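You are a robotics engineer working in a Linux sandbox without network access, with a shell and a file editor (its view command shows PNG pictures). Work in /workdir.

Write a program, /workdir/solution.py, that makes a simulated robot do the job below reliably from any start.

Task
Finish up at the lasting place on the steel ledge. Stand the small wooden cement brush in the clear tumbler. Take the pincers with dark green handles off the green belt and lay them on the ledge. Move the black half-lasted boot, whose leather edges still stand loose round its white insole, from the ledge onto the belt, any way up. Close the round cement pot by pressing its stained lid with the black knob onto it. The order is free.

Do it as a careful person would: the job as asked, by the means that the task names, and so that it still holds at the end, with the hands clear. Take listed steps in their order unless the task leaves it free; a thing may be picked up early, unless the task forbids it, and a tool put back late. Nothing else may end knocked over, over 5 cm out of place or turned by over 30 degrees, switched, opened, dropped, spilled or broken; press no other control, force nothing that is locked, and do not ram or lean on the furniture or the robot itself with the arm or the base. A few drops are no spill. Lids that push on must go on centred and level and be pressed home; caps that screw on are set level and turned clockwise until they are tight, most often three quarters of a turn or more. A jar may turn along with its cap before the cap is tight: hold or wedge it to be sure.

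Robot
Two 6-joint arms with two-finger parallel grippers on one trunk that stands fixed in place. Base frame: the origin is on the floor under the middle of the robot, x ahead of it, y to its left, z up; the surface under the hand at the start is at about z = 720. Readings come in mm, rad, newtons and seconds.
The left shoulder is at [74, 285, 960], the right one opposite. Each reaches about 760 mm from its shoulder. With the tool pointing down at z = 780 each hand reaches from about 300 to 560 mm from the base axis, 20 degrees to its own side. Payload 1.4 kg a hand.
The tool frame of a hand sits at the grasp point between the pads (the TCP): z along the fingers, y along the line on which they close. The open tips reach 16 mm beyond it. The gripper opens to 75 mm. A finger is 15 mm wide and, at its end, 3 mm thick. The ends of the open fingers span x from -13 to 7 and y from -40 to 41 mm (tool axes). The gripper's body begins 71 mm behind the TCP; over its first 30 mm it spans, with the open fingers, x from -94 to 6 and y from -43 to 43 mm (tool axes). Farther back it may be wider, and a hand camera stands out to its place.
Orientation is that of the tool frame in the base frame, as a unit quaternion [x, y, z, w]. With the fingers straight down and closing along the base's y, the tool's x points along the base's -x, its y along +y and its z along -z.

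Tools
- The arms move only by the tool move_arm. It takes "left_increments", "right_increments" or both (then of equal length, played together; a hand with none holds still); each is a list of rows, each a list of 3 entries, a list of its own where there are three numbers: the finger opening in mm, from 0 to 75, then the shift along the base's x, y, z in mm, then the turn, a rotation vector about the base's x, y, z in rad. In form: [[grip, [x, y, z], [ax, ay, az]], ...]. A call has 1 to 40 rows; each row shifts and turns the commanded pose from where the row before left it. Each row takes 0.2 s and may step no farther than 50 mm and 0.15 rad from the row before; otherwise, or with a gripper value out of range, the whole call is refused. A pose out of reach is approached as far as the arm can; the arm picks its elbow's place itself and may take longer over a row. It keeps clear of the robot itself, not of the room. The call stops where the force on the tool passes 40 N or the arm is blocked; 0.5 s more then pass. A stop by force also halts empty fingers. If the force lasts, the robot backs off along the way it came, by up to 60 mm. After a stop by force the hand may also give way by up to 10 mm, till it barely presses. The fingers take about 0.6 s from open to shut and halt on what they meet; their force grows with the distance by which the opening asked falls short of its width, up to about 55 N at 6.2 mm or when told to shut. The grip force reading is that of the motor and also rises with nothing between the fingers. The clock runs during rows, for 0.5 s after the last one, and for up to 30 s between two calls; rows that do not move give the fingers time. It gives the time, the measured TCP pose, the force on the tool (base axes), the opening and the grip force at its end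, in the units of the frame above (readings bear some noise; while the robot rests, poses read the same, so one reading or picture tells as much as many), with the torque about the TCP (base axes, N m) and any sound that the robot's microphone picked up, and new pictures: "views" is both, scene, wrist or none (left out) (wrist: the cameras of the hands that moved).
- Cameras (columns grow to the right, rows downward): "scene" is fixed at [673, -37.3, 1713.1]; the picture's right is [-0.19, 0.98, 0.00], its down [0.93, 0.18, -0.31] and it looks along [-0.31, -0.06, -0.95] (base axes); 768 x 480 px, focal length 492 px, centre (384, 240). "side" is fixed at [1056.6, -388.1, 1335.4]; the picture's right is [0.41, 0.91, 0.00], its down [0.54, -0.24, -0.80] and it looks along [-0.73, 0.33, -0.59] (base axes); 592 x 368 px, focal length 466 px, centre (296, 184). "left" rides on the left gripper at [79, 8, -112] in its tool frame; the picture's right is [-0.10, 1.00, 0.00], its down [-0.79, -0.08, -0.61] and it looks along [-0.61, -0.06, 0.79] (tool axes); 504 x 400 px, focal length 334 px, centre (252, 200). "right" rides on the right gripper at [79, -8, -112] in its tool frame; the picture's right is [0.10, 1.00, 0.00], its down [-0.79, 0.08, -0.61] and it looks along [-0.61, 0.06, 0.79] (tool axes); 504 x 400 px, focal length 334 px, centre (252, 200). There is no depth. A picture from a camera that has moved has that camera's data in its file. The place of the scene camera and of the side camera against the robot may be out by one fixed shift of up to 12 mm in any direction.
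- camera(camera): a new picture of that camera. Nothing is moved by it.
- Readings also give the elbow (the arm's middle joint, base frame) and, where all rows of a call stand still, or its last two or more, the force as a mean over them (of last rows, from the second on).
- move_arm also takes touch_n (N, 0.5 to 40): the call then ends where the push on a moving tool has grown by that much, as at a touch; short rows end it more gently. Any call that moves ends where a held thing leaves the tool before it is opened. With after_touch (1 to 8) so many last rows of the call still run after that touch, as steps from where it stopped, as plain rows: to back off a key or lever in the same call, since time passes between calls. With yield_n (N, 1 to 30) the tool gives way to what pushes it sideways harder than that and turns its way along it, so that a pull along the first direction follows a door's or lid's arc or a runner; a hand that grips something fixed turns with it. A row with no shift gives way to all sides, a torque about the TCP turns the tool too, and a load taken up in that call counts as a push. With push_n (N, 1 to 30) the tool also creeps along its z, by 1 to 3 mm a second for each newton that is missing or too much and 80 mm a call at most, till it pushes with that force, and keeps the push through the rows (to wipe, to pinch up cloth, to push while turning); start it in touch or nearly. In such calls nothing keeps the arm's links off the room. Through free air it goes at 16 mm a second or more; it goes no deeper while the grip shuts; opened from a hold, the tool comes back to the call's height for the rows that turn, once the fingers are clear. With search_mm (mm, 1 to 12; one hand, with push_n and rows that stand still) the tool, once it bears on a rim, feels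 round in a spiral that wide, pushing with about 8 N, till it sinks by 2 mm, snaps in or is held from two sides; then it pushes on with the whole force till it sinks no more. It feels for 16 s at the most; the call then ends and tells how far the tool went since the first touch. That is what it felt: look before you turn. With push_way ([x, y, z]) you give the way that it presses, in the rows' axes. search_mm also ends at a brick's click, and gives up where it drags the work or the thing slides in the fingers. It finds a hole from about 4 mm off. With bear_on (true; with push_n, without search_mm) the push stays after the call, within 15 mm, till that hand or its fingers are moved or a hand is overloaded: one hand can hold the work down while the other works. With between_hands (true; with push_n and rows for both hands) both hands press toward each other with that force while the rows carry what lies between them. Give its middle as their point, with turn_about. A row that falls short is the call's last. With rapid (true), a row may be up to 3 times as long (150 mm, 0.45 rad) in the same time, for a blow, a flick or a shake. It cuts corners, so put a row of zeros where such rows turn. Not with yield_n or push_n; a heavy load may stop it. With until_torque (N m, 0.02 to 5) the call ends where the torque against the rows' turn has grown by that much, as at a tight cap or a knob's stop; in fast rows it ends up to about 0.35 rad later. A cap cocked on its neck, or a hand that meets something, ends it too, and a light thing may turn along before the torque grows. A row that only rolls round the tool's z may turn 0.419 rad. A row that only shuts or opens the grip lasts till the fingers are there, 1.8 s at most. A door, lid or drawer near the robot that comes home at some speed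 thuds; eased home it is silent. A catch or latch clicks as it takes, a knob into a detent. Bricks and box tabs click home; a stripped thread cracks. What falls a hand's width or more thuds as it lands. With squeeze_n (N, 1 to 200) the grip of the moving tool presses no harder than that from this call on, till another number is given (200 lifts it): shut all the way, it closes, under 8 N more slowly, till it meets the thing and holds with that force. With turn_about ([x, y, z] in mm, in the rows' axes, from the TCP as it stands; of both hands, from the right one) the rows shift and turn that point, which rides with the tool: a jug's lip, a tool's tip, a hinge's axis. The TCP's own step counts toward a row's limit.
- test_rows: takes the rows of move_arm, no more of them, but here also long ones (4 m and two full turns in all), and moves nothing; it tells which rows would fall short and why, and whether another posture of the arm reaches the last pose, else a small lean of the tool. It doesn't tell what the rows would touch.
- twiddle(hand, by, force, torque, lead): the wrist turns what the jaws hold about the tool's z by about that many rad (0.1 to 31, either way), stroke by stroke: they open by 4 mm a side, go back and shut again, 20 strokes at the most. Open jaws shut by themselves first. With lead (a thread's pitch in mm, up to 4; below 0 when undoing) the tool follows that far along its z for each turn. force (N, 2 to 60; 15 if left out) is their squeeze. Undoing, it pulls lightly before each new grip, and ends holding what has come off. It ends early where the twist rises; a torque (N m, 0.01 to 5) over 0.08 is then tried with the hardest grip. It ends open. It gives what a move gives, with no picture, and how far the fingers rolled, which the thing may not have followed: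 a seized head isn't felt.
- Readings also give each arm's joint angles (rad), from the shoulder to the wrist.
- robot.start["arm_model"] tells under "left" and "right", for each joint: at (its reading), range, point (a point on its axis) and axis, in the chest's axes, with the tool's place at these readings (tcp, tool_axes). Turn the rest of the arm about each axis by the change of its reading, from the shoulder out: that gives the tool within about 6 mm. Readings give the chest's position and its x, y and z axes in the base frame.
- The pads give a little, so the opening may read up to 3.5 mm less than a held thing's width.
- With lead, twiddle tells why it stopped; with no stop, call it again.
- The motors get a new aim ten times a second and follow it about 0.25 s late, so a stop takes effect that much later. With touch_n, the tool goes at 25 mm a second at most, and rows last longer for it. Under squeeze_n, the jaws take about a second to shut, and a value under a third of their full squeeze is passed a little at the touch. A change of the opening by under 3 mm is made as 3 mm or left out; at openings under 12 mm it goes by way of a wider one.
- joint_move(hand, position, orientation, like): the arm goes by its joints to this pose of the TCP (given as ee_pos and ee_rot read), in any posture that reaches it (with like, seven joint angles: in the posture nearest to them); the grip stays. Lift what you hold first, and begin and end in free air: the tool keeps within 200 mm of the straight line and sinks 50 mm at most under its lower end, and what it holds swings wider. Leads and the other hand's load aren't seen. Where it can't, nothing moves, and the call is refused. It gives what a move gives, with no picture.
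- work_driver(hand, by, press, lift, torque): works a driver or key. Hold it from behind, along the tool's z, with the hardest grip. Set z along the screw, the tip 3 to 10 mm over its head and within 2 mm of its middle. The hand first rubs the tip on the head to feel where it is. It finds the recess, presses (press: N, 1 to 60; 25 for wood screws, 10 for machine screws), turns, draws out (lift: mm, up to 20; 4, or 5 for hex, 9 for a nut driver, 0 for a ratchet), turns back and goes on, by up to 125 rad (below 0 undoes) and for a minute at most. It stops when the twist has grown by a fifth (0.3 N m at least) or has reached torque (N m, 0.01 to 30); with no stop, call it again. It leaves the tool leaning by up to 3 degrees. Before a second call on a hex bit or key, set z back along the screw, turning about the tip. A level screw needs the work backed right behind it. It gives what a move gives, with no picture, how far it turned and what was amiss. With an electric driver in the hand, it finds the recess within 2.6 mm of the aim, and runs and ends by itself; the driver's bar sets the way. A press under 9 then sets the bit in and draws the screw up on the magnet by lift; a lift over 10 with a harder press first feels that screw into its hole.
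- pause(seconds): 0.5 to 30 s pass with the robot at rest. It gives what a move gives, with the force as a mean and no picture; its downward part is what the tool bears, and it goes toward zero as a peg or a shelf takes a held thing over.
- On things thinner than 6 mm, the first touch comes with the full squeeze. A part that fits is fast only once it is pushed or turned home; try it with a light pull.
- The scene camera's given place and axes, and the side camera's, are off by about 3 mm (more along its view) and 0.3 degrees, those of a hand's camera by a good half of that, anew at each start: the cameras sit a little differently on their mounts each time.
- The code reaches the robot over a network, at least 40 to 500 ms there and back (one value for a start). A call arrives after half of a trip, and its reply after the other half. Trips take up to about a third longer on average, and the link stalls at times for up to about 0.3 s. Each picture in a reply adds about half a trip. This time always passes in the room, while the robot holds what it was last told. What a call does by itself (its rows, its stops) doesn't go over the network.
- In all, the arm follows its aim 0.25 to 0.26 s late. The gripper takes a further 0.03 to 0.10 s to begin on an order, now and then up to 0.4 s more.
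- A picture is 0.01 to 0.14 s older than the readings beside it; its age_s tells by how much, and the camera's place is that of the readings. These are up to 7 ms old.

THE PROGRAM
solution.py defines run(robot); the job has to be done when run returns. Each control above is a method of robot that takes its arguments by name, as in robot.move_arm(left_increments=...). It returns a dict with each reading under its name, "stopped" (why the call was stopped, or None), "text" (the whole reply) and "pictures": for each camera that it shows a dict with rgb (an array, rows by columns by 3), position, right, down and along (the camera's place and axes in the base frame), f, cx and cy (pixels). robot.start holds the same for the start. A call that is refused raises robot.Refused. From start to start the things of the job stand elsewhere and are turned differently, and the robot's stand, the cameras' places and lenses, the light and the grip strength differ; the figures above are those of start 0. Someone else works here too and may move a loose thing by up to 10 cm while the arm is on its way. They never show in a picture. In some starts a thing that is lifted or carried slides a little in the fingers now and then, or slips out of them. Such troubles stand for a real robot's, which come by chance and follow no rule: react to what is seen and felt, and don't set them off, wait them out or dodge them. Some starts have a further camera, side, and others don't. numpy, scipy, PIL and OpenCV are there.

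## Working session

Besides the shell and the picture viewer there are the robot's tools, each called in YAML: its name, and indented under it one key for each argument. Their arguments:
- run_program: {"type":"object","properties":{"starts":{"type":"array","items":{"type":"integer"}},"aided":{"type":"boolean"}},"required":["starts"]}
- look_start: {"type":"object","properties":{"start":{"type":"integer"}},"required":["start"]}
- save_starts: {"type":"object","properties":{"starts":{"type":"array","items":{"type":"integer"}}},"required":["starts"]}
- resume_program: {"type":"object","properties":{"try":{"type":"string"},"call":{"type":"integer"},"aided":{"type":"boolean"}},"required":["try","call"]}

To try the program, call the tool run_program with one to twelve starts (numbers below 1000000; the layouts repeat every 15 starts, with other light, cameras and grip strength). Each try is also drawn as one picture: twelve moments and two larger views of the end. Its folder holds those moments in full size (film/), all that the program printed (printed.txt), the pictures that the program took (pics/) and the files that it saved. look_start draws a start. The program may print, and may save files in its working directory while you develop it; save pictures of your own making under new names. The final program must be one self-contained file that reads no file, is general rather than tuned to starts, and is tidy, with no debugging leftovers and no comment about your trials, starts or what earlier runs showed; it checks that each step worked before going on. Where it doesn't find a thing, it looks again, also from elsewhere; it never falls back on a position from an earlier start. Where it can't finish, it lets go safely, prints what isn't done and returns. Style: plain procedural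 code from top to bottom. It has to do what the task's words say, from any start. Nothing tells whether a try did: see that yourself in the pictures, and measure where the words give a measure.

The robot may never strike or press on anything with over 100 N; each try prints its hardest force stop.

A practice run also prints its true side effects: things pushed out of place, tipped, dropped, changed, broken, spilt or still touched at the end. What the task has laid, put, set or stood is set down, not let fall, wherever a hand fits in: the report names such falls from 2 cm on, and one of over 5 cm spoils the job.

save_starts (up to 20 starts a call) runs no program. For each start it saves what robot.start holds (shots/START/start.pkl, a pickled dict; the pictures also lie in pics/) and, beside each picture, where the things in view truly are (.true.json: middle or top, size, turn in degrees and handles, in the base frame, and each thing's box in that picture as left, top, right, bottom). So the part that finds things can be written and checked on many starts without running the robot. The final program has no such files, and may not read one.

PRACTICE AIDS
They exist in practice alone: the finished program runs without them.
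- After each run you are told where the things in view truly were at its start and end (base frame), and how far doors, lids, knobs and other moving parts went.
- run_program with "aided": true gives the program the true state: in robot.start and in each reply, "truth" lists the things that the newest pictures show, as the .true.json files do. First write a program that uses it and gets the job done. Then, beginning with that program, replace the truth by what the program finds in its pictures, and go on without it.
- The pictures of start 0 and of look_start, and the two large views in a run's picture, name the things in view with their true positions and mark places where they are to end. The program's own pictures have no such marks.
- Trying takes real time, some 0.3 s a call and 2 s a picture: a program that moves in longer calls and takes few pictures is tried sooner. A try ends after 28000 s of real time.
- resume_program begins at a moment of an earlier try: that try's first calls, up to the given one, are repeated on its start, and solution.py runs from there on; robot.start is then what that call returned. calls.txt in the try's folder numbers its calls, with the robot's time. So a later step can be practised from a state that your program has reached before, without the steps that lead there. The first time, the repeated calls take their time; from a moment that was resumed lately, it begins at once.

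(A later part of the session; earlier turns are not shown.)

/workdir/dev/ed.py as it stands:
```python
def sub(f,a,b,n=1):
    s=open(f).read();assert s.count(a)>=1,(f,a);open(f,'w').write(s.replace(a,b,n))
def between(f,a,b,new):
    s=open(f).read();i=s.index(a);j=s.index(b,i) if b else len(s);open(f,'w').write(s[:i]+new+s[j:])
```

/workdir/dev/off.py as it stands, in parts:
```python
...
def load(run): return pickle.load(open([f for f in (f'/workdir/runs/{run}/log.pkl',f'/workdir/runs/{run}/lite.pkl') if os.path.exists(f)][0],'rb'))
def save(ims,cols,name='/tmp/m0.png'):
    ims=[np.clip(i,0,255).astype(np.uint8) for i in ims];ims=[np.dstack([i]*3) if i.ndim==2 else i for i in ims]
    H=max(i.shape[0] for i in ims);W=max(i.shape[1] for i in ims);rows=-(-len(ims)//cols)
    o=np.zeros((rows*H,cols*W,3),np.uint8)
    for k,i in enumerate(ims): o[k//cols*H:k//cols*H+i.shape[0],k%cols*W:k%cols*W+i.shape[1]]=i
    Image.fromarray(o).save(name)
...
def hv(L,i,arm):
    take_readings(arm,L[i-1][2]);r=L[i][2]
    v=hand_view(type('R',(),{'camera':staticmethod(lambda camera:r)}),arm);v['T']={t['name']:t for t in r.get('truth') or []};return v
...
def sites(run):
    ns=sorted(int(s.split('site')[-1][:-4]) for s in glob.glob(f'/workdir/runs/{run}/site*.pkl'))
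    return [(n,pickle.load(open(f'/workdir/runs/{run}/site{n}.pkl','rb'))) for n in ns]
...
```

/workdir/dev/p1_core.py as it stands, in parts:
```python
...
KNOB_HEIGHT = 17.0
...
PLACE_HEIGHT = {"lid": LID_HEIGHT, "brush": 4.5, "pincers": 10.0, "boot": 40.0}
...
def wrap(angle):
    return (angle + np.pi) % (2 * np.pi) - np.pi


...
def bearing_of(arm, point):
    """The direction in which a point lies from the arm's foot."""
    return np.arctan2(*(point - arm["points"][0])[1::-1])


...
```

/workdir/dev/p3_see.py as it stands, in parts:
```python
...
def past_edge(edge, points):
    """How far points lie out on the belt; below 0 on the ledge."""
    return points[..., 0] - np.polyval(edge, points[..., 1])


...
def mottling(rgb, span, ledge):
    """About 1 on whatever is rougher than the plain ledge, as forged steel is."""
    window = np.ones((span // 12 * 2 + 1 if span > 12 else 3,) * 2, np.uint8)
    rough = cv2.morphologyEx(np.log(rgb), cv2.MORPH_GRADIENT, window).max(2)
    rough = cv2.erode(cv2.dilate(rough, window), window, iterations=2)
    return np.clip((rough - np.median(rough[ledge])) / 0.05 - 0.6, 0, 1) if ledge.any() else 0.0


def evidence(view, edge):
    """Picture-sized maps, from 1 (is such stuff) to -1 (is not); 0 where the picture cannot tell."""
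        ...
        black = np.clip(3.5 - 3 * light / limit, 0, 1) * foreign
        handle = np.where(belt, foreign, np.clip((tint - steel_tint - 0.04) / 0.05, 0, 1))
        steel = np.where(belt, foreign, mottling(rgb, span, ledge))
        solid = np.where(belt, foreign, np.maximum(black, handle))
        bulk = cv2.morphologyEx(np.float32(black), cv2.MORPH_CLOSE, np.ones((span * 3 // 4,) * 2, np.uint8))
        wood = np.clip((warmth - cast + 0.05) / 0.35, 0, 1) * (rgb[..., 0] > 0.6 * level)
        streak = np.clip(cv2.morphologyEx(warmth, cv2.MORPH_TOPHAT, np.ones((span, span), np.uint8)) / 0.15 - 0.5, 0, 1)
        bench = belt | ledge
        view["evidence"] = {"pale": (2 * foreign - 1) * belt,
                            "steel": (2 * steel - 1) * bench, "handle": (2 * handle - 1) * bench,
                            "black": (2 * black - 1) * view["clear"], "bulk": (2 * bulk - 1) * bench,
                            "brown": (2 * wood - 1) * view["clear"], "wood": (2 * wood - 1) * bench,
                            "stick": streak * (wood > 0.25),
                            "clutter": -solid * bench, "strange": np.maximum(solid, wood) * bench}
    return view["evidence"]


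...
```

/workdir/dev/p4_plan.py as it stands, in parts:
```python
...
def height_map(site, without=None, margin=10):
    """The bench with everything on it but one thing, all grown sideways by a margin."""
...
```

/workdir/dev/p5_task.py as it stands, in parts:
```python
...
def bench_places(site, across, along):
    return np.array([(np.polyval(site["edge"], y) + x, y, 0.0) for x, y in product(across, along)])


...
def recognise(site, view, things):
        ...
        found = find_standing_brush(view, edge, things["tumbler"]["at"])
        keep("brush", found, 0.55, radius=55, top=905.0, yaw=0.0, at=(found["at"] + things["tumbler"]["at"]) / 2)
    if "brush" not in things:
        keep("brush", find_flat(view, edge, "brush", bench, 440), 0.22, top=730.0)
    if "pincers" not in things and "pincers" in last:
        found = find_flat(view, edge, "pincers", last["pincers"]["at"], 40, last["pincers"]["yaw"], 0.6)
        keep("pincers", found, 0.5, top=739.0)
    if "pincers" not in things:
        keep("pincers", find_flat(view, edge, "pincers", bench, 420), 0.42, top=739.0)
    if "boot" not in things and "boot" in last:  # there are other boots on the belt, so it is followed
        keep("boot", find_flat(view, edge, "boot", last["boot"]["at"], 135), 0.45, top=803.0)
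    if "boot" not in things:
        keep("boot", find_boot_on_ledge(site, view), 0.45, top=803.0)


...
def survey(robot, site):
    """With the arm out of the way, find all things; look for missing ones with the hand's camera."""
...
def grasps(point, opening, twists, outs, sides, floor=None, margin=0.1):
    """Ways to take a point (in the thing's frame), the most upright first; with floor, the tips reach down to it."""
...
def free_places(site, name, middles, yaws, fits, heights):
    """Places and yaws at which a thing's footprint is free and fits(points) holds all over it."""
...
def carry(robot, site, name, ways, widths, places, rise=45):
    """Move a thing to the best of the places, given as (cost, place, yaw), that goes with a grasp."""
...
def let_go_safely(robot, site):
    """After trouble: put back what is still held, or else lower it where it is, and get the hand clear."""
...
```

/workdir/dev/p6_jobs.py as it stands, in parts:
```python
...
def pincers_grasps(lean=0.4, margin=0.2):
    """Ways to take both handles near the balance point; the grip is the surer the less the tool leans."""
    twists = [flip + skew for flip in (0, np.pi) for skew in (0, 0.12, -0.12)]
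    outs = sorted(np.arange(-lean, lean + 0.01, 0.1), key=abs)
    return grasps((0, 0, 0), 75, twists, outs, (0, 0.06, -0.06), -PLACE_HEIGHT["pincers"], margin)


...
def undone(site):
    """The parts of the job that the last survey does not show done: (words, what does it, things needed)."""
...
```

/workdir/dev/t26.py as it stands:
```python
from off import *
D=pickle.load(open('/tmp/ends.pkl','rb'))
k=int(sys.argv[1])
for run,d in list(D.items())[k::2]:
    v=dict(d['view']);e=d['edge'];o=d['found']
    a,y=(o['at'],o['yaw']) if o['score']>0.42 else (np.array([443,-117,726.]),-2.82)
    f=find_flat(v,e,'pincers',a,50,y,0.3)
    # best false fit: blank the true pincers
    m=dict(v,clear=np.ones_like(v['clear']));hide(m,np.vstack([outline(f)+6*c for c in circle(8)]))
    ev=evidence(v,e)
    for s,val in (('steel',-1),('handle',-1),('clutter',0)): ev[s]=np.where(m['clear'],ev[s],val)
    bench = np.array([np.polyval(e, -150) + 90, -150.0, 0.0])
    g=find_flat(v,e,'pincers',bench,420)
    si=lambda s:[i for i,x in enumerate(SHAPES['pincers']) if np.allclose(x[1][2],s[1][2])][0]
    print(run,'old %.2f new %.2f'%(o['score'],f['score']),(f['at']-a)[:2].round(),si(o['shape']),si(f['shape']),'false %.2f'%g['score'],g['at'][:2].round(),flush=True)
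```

```bash
cd /workdir/dev; python3 - <<'E'
exec(open('ed.py').read())
sub('p3_see.py','''        view["evidence"] = {"pale": (2 * foreign - 1) * belt,
                            "steel": (2 * steel - 1) * bench, "handle": (2 * handle - 1) * bench,
''','''        view["evidence"] = {"pale": (2 * foreign - 1) * belt, "steel": (2 * steel - 1) * bench,
                            "handle": (2 * handle - 1) * view["clear"] * (np.abs(across) > 4),
''')
sub('p3_see.py','(span // 12 * 2 + 1 if span > 12 else 3,)','(max(span // 12, 1) * 2 + 1,)')
E
export OMP_NUM_THREADS=1; (python3 t26.py 0 > /tmp/a.txt &  python3 t26.py 1 > /tmp/b.txt; wait); sort /tmp/a.txt /tmp/b.txt | awk '{print $1,$5,$(NF-3),$(NF-2),$(NF-1),$NF}' | cut -c10- | paste - - -; cat mk.sh; cat dbg.py
```

```text
192 0.58 false 0.22 [731. 247.]	194 0.90 false 0.25 [664. 154.]	196 0.90 false 0.21 [702. 222.]
197 0.86 false 0.23 [677. 198.]	198 0.82 false 0.22 [653. 233.]	207 0.81 false 0.19 [761. 244.]
208 0.88 false 0.19 [711. 146.]	195 0.79 false 0.18 [700. 198.]	199 0.89 false 0.25 [732. 161.]
200 0.85 false 0.20 [760. 248.]	201 0.89 false 0.20 [716. 184.]	203 0.84 false 0.25 [672. 194.]
205 0.86 false 0.18 [639. 228.]	209 0.87 false 0.20 [693. 162.]	210 0.82 false 0.20 [679. 206.]
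211 0.88 false 0.21 [703. 203.]	212 0.64 false 0.19 [695. 203.]	213 0.73 false 0.17 [725. 193.]
214 0.87 false 0.25 [731. 150.]	215 0.85 false 0.22 [736. 245.]	216 0.86 false 0.22 [733. 206.]
217 0.86 false 0.23 [678. 197.]	218 0.87 false 0.27 [677. 194.]	219 0.68 false 0.24 [675. 211.]
220 0.81 false 0.27 [623. 189.]	221 0.83 false 0.21 [677. 151.]	222 0.82 false 0.21 [719. 246.]
223 0.91 false 0.23 [658. 171.]	224 0.90 false 0.22 [674. 152.]	225 0.86 false 0.25 [681. 187.]
226 0.87 false 0.21 [694. 228.]	227 0.85 false 0.24 [670. 206.]	228 0.84 false 0.25 [653. 231.]
229 0.77 false 0.26 [736. 154.]	230 0.88 false 0.15 [746. 249.]	231 0.89 false 0.19 [735. 225.]
232 0.58 false 0.23 [684. 204.]		
cd /workdir/dev
if [ "$1" = final ]; then cat p[0-9]_*.py | grep -v '^ *probe(' > ../solution.py; else cat p[0-9]_*.py dbg.py $1 > ../solution.py; fi
python -m py_compile ../solution.py


import pickle,traceback
np.set_printoptions(suppress=True,precision=1,linewidth=200)
class Rec:
    def __init__(s,robot): s.robot=robot;s.start=robot.start;s.Refused=robot.Refused;s.log=[('start',{},robot.start)];s.T={};s.notes=open('notes.txt','w')
    def __getattr__(s,n):
        def f(**k):
            r=getattr(s.robot,n)(**k);s.log.append((n,k,r))
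            if r.get('stopped'): print(len(s.log)-1,'STOP',str(r['stopped'])[11:75].replace('(right hand)',''),f"of{len(k.get('right_increments',[]))}",file=s.notes,flush=True)
            if 'out of reach' in r.get('text',''): print(len(s.log)-1,'SHORT',r['text'].split('arm can: ')[1].split(chr(10))[0][:110],file=s.notes,flush=True)
            for t in r.get('truth') or []: s.T[t['name']]=t
            return r
        return f
TN={'lid':'cement pot lid','pot':'cement pot','tumbler':'tumbler','brush':'cement brush','pincers':'lasting pincers','boot':'half-lasted boot'}
def probe(tag,robot,site,x):
    if robot is None: print(len(REC.log)-1,tag,file=REC.notes,flush=True);return
    arm=site['arm'];p,R=where(arm);o=f"{len(robot.log)-1} {tag} p{p} F{arm['force'][2]:.0f} w{arm['width']} s{arm['snaps']}"
    if tag=='survey': o=f"{len(robot.log)-1} t{[r['time'] for n,k,r in robot.log if 'time' in r][-1]} survey "+' '.join(f"{n[:3]}{t['at'][:2].round().astype(int).tolist()}{t['score']:.2f}" for n,t in site['things'].items())
    elif 'truth' in robot.start and not (tag.startswith('gap') or tag=='inside'):
        robot.camera(camera='scene');robot.camera(camera='right');h=site['held']['name'] if site['held'] else 'brush';t=robot.T[TN[h]];c=np.array(t['centre'])
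        if h in('lid','brush'): c[:2]-=robot.T[TN['pot' if h=='lid' else 'tumbler']]['centre'][:2]
        o+=f" true{c} tilt{t['tilt']}"
    elif isinstance(x,dict):
        n='pot' if tag[0]=='g' else 'tumbler';t=site['things'][n];f=find_round(x,site['edge'],n,t['at'],25,t['at'][2]);o+=f" {n} d{(f['at']-t['at'])[:2]} {f['score']:.2f}/{f['seen']:.2f}"
    print(o,file=robot.notes,flush=True)
    pickle.dump(site,open(f'site{len(robot.log)-1}.pkl','wb')) if tag=='survey' else 0
_run=run
def run(robot):
    global REC
    REC=robot=Rec(robot)
    try: _run(robot)
    finally:
        pickle.dump(robot.log,open('log.pkl','wb'))
        pickle.dump([(n,k,dict(r,pictures={})) for n,k,r in robot.log],open('lite.pkl','wb'))
```

```bash
cd /workdir/dev; python3 - <<'E'
exec(open('ed.py').read())
sub('p5_task.py','bench, 420), 0.42, top=739.0)','bench, 420), 0.38, top=739.0)')
E
cat > x232.py <<'E'

_gr=get_ready
def get_ready(robot,site):
    site['last']['boot']={'at':np.array([521,-392,756.])};site['pressed']=True
    _gr(robot,site)
E
sh mk.sh x232.py; cat nt.sh
```

```text
# usage: sh nt.sh RUNNO start... : short notes (things shown only when they change)
n=$1; shift
python - $n "$@" <<'P'
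import sys,re
for s in sys.argv[2:]:
    print('==',s);last={};out=''
    for l in open(f'/workdir/runs/{sys.argv[1]}_start{s}/notes.txt'):
        l=re.sub(r' w[0-9.]* s[0-9]+','',l.strip());l=re.sub(r' p\[[^]]*\]','',l)
        if 'survey' in l:
            th={m[0]:(int(m[1]),int(m[2]),m[3]) for m in re.findall(r'([a-z]{3})\[(-?\d+), (-?\d+)\]([0-9.]+)',l)}
            ch=[f'{k}{v}'.replace("'",'').replace(' ','') for k,v in th.items() if k not in last or abs(v[0]-last[k][0])+abs(v[1]-last[k][1])>4]+[f'NO-{k}' for k in last if k not in th]
            last=th;out+='\nS'+l.split()[0]+' '+' '.join(ch)+' | '
        else: out+=re.sub(r'\s+',' ',l).replace('check ','')+'; '
    print(out.strip())
P
```

resume_program:
  try: "039_start232"
  call: 187

```text
start 232: the program ran to its end; ended at 462 s after 65 calls; force stops 0; side effects: none; picture: runs/040_start232/film.png
truly, at the start (base frame, mm): cement brush middle [457.0, -310.0, 720.0], turned 0.0 degrees; tea glass top [361.0, 114.0, 732.0], turned 83.0 degrees; lasting pincers middle [582.0, -103.0, 724.0], turned 148.0 degrees; steel ledge top [307.0, 350.0, 720.0], turned 0.0 degrees; half-lasted boot middle [330.0, -181.0, 755.0], turned -89.0 degrees; green belt top [690.0, 150.0, 716.0], turned 0.0 degrees; cement pot middle [334.0, -503.0, 751.0], turned 179.0 degrees; outer heel margin of the first open boot middle [246.0, -130.0, 790.0], turned to 72.0 degrees (shut 0.0, open 125.0); outer ball margin of the first open boot middle [247.0, -203.0, 799.0], turned to 72.0 degrees (shut 0.0, open 125.0); tumbler middle [361.0, 114.0, 766.0], turned 83.0 degrees; inner heel margin of the first open boot middle [241.0, -135.0, 730.0], turned to 72.0 degrees (shut 0.0, open 125.0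); inner ball margin of the first open boot middle [241.0, -209.0, 731.0], turned to 72.0 degrees (shut 0.0, open 125.0); lasted boot middle [516.0, 116.0, 749.0], turned 84.0 degrees; cement pot lid middle [510.0, -400.0, 733.0], turned 0.0 degrees; green pincer handle middle [601.0, -85.0, 724.0], turned to 12.9 degrees (shut 0.0, open 32.0)
truly, at the end (base frame, mm): cement brush middle [376.0, 143.0, 816.0], turned 161.0 degrees; tea glass top [361.0, 114.0, 732.0], turned 83.0 degrees; lasting pincers middle [309.0, -123.0, 728.0], turned -134.0 degrees; steel ledge top [307.0, 350.0, 720.0], turned 0.0 degrees; half-lasted boot middle [556.0, -311.0, 751.0], turned -78.0 degrees; green belt top [690.0, 150.0, 716.0], turned 0.0 degrees; cement pot middle [334.0, -503.0, 751.0], turned 179.0 degrees; cement pot lid middle [334.0, -503.0, 792.0], turned -23.0 degrees; flask cap middle [152.0, 722.0, 636.0], turned 0.0 degrees; outer ball margin of the first open boot middle [479.0, -348.0, 795.0], turned to 71.8 degrees (shut 0.0, open 125.0); lasted boot middle [526.0, 446.0, 779.0], turned -19.0 degrees; inner ball margin of the first open boot middle [474.0, -355.0, 727.0], turned to 72.2 degrees (shut 0.0, open 125.0); outer heel margin of the first open boot middle [464.0, -277.0, 786.0], turned to 71.8 degrees (shut 0.0, open 125.0); start button middle [551.0, -717.0, 788.0], slid to -0.0 (shut 0.0, open 4.0)
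truly, parts that move: outer heel margin of the first open boot turns from 0 (shut) to 125 (open) degrees: 72 at the start, 71.8 to 72 on the way, 71.8 at the end; outer ball margin of the first open boot turns from 0 (shut) to 125 (open) degrees: 72 at the start, 71.8 to 72 on the way, 71.8 at the end; inner heel margin of the first open boot turns from 0 (shut) to 125 (open) degrees: 72 at the start, 72 to 72.1 on the way, 72.1 at the end; inner ball margin of the first open boot turns from 0 (shut) to 125 (open) degrees: 72 at the start, 72 to 72.2 on the way, 72.2 at the end; green pincer handle turns from 0 (shut) to 32 (open) degrees: 12.9 at the start, -0 to 12.9 on the way, 0 at the end; start button slides from 0 (shut) to 4 (open) mm: -0 at the start, -0 to -0 on the way, -0 at the end; belt direction switch turns from -40 (shut) to 40 (open) degrees: -40 at the start, -40 to -40 on the way, -40 at the end; stop button slides from 0 (shut) to 4 (open) mm: -0 at the start, -0 to -0 on the way, -0 at the end
All done.
```

```bash
cd /workdir/dev; sh nt.sh 040 232; cat t_mc.py; sed -n 90,200p p4_plan.py
```

```text
== 232
S38 lid(345,-498,0.56) pot(345,-498,0.56) tum(367,114,0.76) bru(380,139,0.99) pin(460,-116,0.57) boo(523,-398,0.93) | 41 pincers [-3. 2.] 0.30/0.63; 45 pincers [2. 0.] 0.26/0.72; 53 down [ 2.3 1.5 -5.2] F9; 54 shut 44.9; 
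S65 pin(325,-118,0.85) |
# usage: t_mc.py pincers|brush|lid seed count : random landing places, symbolic run
import sys;sys.path.insert(0,'/workdir/dev')
import off
real_travel=off.travel
from t_plan import *
LOG=[]
def fpick(robot,site,name,way,widths):
    arm=site['arm'];t=site['things'][name];arm['grip']=way['opening']
    if plan_travel(arm,reach(arm,*PARKED['right']),reach(arm,*grasp_pose(t,way,back=STANDOFFS[name][0]),0.05),height_map(site))[0] is None: raise Trouble('no travel to pick')
    site['things'].pop(name);site['held']={'name':name,'thing':t,'way':way,'pose':grasp_pose(t,way),'widths':widths};LOG.append(f"{name[:3]} t{tilt(way)} o{way['opening']}")
    if name=='lid' or (name=='brush' and way['tcp'][0]<-20): raise Picked()
def fset(robot,site,at,yaw):
    h=site['held'];t=dict(h['thing'],at=at,yaw=yaw);site['fallen'].discard(h['name'])
    if h['name']=='pincers' and h['way']['opening']>60: t['shape']=pincers_shape(0,1 if t['shape'][-1][2][:,1].mean()<0 else -1)
    site['things'][h['name']]=t;site['held']=None;LOG[-1]+=f"->{at[:2].round().astype(int).tolist()}"
off.pick=fpick;off.set_down=fset
for f in('go','travel','raise_load','check_grip'): setattr(off,f,lambda *a,**k:None)
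def case(kind,seed):
    rng=np.random.default_rng(seed);n=seed%15;s,sh=mk(n);th=s['things'];e=s['edge'][1];s['pressed']=kind!='lid'
    if kind!='lid': th['lid'].update(at=th['pot']['at']+5*UP,top=815.,on_pot=True)
    name=kind.rstrip('0123')
    if name=='pincers': th['brush']={'at':th['tumbler']['at'],'radius':55,'top':905.}
    if kind=='pincers':
        while undone(s)[0][1] is slide_boot: slide_boot(None,s)
        th['boot']['at']=th['boot']['at']+[*rng.normal(0,10,2),0];th['boot']['yaw']+=rng.uniform(0,0.25)
    t=th[name];h=height_map(s,name,0);at0,yaw0=t['at'].copy(),t['yaw']
    for _ in range(2000):
        if kind=='pincers':
            u=rng.uniform(0,1)**2;xy=at0[:2]*(1-u)+u*np.array([e-108,-220+sh[1]])+rng.normal(0,25,2);yaw=yaw0+rng.normal(0,0.2+u)
        elif kind=='brush':
            u=rng.uniform(0,0.6)**2;xy=at0[:2]*(1-u)+u*th['tumbler']['at'][:2]+rng.normal(0,35,2);yaw=yaw0+rng.normal(0,0.5+3*u)
        elif kind=='lid':
            u=rng.uniform(0,0.8);xy=at0[:2]*(1-u)+u*th['pot']['at'][:2]+rng.normal(0,25,2);yaw=0.
        else: xy=at0[:2]+rng.uniform(30,100)*heading(rng.uniform(0,6.28))[:2];yaw=yaw0+rng.normal(0,0.25)
        t['at']=np.r_[xy,0];t['at'][2]=floor_at(s['edge'],t['at'])+PLACE_HEIGHT[name];t['yaw']=wrap(yaw)
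        if height_under(h,outline(t)).max()<=720 and past_edge(s['edge'],t['at'])>-200: break
    return s,name
def trial(a):
    kind,seed=a;s,name=case(kind,seed);t=s['things'][name];LOG.clear();t0=time.time();head=f"{kind} {seed} {t['at'][:2].round()} {t['yaw']:.1f}"
    for k in range(9):
        u=undone(s)
        if not u: return None,time.time()-t0
        try: u[0][1](None,s)
        except Picked: return None,time.time()-t0
        except Trouble as e: LOG.append('FAIL '+str(e)[-30:]);break
    return head+' '+' | '.join(LOG[-3:]),time.time()-t0
if __name__=='__main__':
    import multiprocessing as mp
    cv2.setNumThreads(1)
    for kind in sys.argv[1].split(','):
        with mp.Pool(os.cpu_count()) as P: R=P.map(trial,[(kind,k) for k in range(int(sys.argv[2]),int(sys.argv[3]))],1)
        bad=[r for r,_ in R if r];print('==',kind,len(bad),'of',len(R),'max time',round(max(t for _,t in R)));print('\n'.join(bad[:12]),flush=True)
        return -100.0
    if p[0] < 400:
        p_read, rot_read = forward(arm, q)[:2]
        if np.any(np.all((p_read + points @ rot_read.T)[:, ::2] < [PLINTH_FRONT, PLINTH_TOP], axis=1)):
            return -100.0
    points = p + points @ rot.T
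    return np.min(points[:, 2] - height_under(heights, points))


def feasible(arm, poses, heights, opening, margin=0.1):
    """Whether the arm reaches all these poses, its joints a margin from their ends, with the hand clear of the map."""
    points = hand_points(opening)
    for p, rot in poses:
        q = reach(arm, p, rot, margin)
        if q is None or clearance(arm, q, heights, points) < 0:
            return False
    return True


def route(arm, start, goal, heights, step, room):
    """The lowest joint path from start to goal with room under hand and load, and how high it arches (rad)."""
    points = np.vstack([hand_points(max(arm["width"], arm["grip"])), arm["load"]])
    ends = [clearance(arm, q, heights, points) for q in (start, goal)]
    length = np.abs((goal - start) * [500, 450, 400, 280, 280, 200]).max()
    for arch in (0.0, 0.05, 0.1, 0.16, 0.24, 0.35, 0.5, 0.7):
        shares = np.linspace(0, 1, int((length + 900 * arch) / step) + 3)[1:]
        rise = np.clip(np.minimum(shares, 1 - shares) * (2 + length / (450 * arch + 1)), 0, 1) if arch else 0 * shares
        along = np.clip(shares * (1 + 0.8 * arch) - 0.4 * arch, 0, 1)
        path = start + along[:, None] * (goal - start) + arch * rise[:, None] * [0, -1, 0, 1, 0, 0]
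        path[:-1] = np.clip(path[:-1], arm["range"][:, 0] + 0.04, arm["range"][:, 1] - 0.04)
        needs = np.minimum(room, np.minimum(ends[0] + 300 * shares, ends[1] + 300 * (1 - shares)) - 8)
        if all(clearance(arm, q, heights, points) > need for q, need in zip(path, needs)):
            return path, arch
    return None, np.inf


def plan_travel(arm, start, goal, heights):
    """A clear joint path with room for the arm's sag, if need be rising first, and about how high it goes (mm)."""
    p, rot = forward(arm, start, arm["error"])[:2]
    step, room = (22.0, 50) if len(arm["load"]) else (36.0, 30)
    for share, rise in product((1.0, 0.6), (0, 40, 80)) if goal is not None else ():
        climb = line(arm, start, p + rise * UP, rot, 15) if rise else []
        if climb is not None:
            path, arch = route(arm, [start, *climb][-1], goal, heights, step, share * room)
            if path is not None:
                return [*climb, *path], rise + 450 * arch
    return None, np.inf


def travel(robot, arm, p, rot, heights):
    """Go to a true pose by a clear way."""
    path = plan_travel(arm, arm["q"], reach(arm, p, rot, 0.05), heights)[0]
    if path is None:
        raise Trouble("there is no clear way")
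    follow(robot, arm, path)
```

View /workdir/runs/040_start232/film.png

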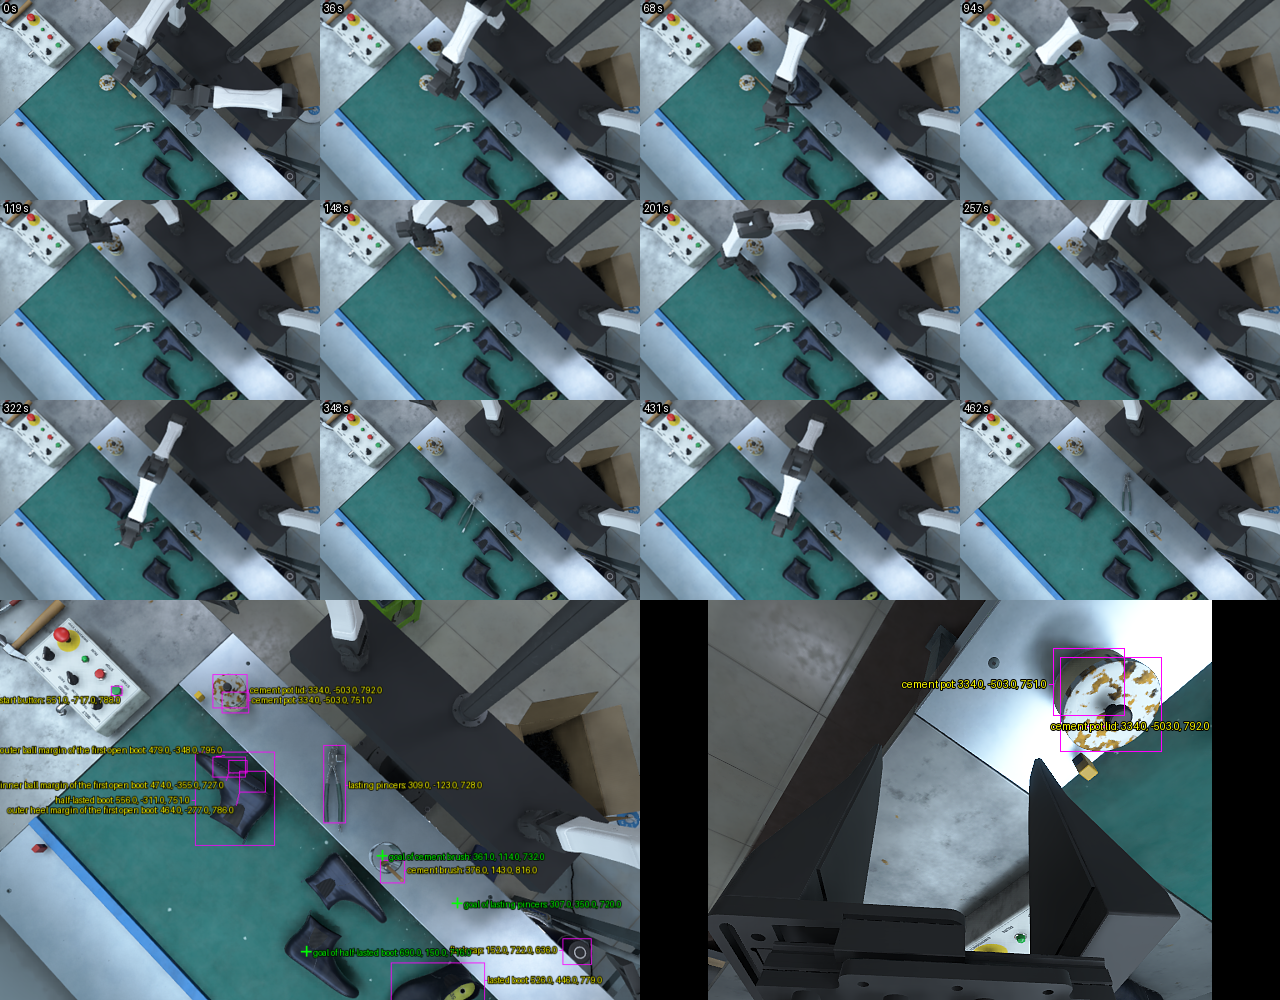

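```bash
cd /workdir/dev; cat > t27.py <<'E'
from off import *
r='040_start232';L=load(r);S=sites(r);s=S[-1][1];arm=s['arm'];ims=[]
for i in (41,45):
    v=hv(L,i,arm);ev=evidence(v,s['edge']);ims+=[v['rgb']]+[128+120*ev[k] for k in ('steel','handle')]
save(ims,3)
E
python3 t27.py; ls ../runs/*/log.pkl
```

```text
../runs/002_start0/log.pkl
../runs/003_start0/log.pkl
../runs/003_start1/log.pkl
../runs/003_start2/log.pkl
../runs/003_start3/log.pkl
../runs/004_start3/log.pkl
../runs/004_start5/log.pkl
../runs/006_start0/log.pkl
../runs/007_start0/log.pkl
../runs/008_start0/log.pkl
../runs/009_start0/log.pkl
../runs/010_start12/log.pkl
../runs/010_start13/log.pkl
../runs/010_start17/log.pkl
../runs/010_start6/log.pkl
../runs/010_start7/log.pkl
../runs/010_start9/log.pkl
../runs/019_start25/log.pkl
../runs/019_start3/log.pkl
../runs/019_start9/log.pkl
../runs/020_start102/log.pkl
../runs/020_start103/log.pkl
../runs/022_start137/log.pkl
../runs/023_start150/log.pkl
../runs/024_start164/log.pkl
../runs/024_start166/log.pkl
../runs/028_start174/log.pkl
../runs/029_start175/log.pkl
../runs/029_start182/log.pkl
../runs/030_start187/log.pkl
../runs/030_start189/log.pkl
../runs/030_start191/log.pkl
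../runs/031_start192/log.pkl
../runs/034_start194/log.pkl
../runs/034_start196/log.pkl
../runs/034_start197/log.pkl
../runs/034_start198/log.pkl
../runs/034_start207/log.pkl
../runs/034_start208/log.pkl
../runs/035_start195/log.pkl
../runs/035_start199/log.pkl
../runs/035_start200/log.pkl
../runs/035_start201/log.pkl
../runs/035_start203/log.pkl
../runs/035_start205/log.pkl
../runs/040_start232/log.pkl
```

View /tmp/m0.png

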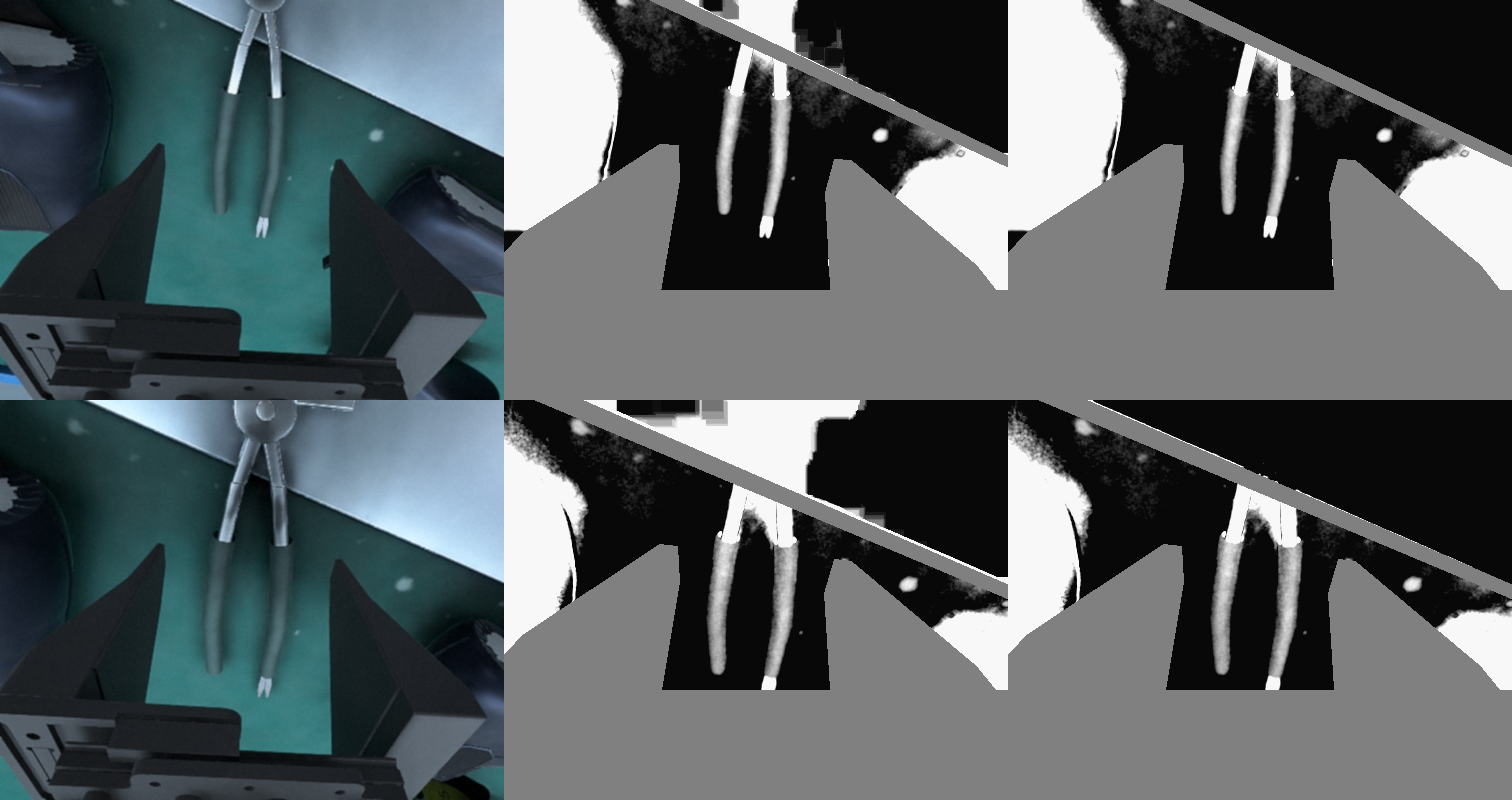

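```bash
cd /workdir/dev; cat > xmess.py <<'E'

_work=work
def mess(robot,site,name,rng,across):
    if name not in site['things']: print('MESS missing',name);return
    arm=site['arm'];t=site['things'][name];old=dict(t);heights=height_map(site,name,12)
    middles=bench_places(site,across,range(-420,-40,30))
    places=[(rng.uniform(0,2000),at,yaw) for at,yaw in free_places(site,name,middles,rng.uniform(-np.pi,np.pi,16) if name!='lid' else [0.,0.5,-0.5],lambda p:past_edge(site['edge'],p)>-210,heights)]
    if name=='pincers': ways,w=pincers_grasps(),(38,56)
    elif name=='lid': ways,w=grasps((0,0,KNOB_HEIGHT-2),48,[bearing_of(arm,t['at'])],np.arange(0.1,0.8,0.07),[0]),(17,28)
    else: ways,w=grasps((10,0,0),28,(0,np.pi),(0,0.2,-0.2,0.4),(0,),-PLACE_HEIGHT['brush']),(4,12)
    try:
        ok=carry(robot,site,name,ways,w,places);n=site['things'].get(name)
        print('MESS',name,ok,n['at'][:2].round(),round(wrap(n['yaw']),1),'across',round(float(past_edge(site['edge'],n['at']))),'call',len(robot.log))
    except Trouble as e:
        print('MESS trouble',name,e);let_go_safely(robot,site)
    site['last'][name]=old;site['fallen'].add(name)
def work(robot,site):
    rng=np.random.default_rng(int(abs(robot.start['pictures']['scene']['position'][0])*10))
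    for name in ('brush','lid'):
        survey(robot,site);mess(robot,site,name,rng,rng.uniform(-40,30,4))
    _work(robot,site)
    for k in range(5):
        print('left',[p[0][:12] for p in undone(site)])
        if undone(site): return
        mess(robot,site,'pincers',rng,rng.uniform(-50,70,3));_work(robot,site)
E
sh mk.sh xmess.py; df -h /workdir | tail -1
```

```text
/dev/vda        252G  5.4G   76G   7% /
```

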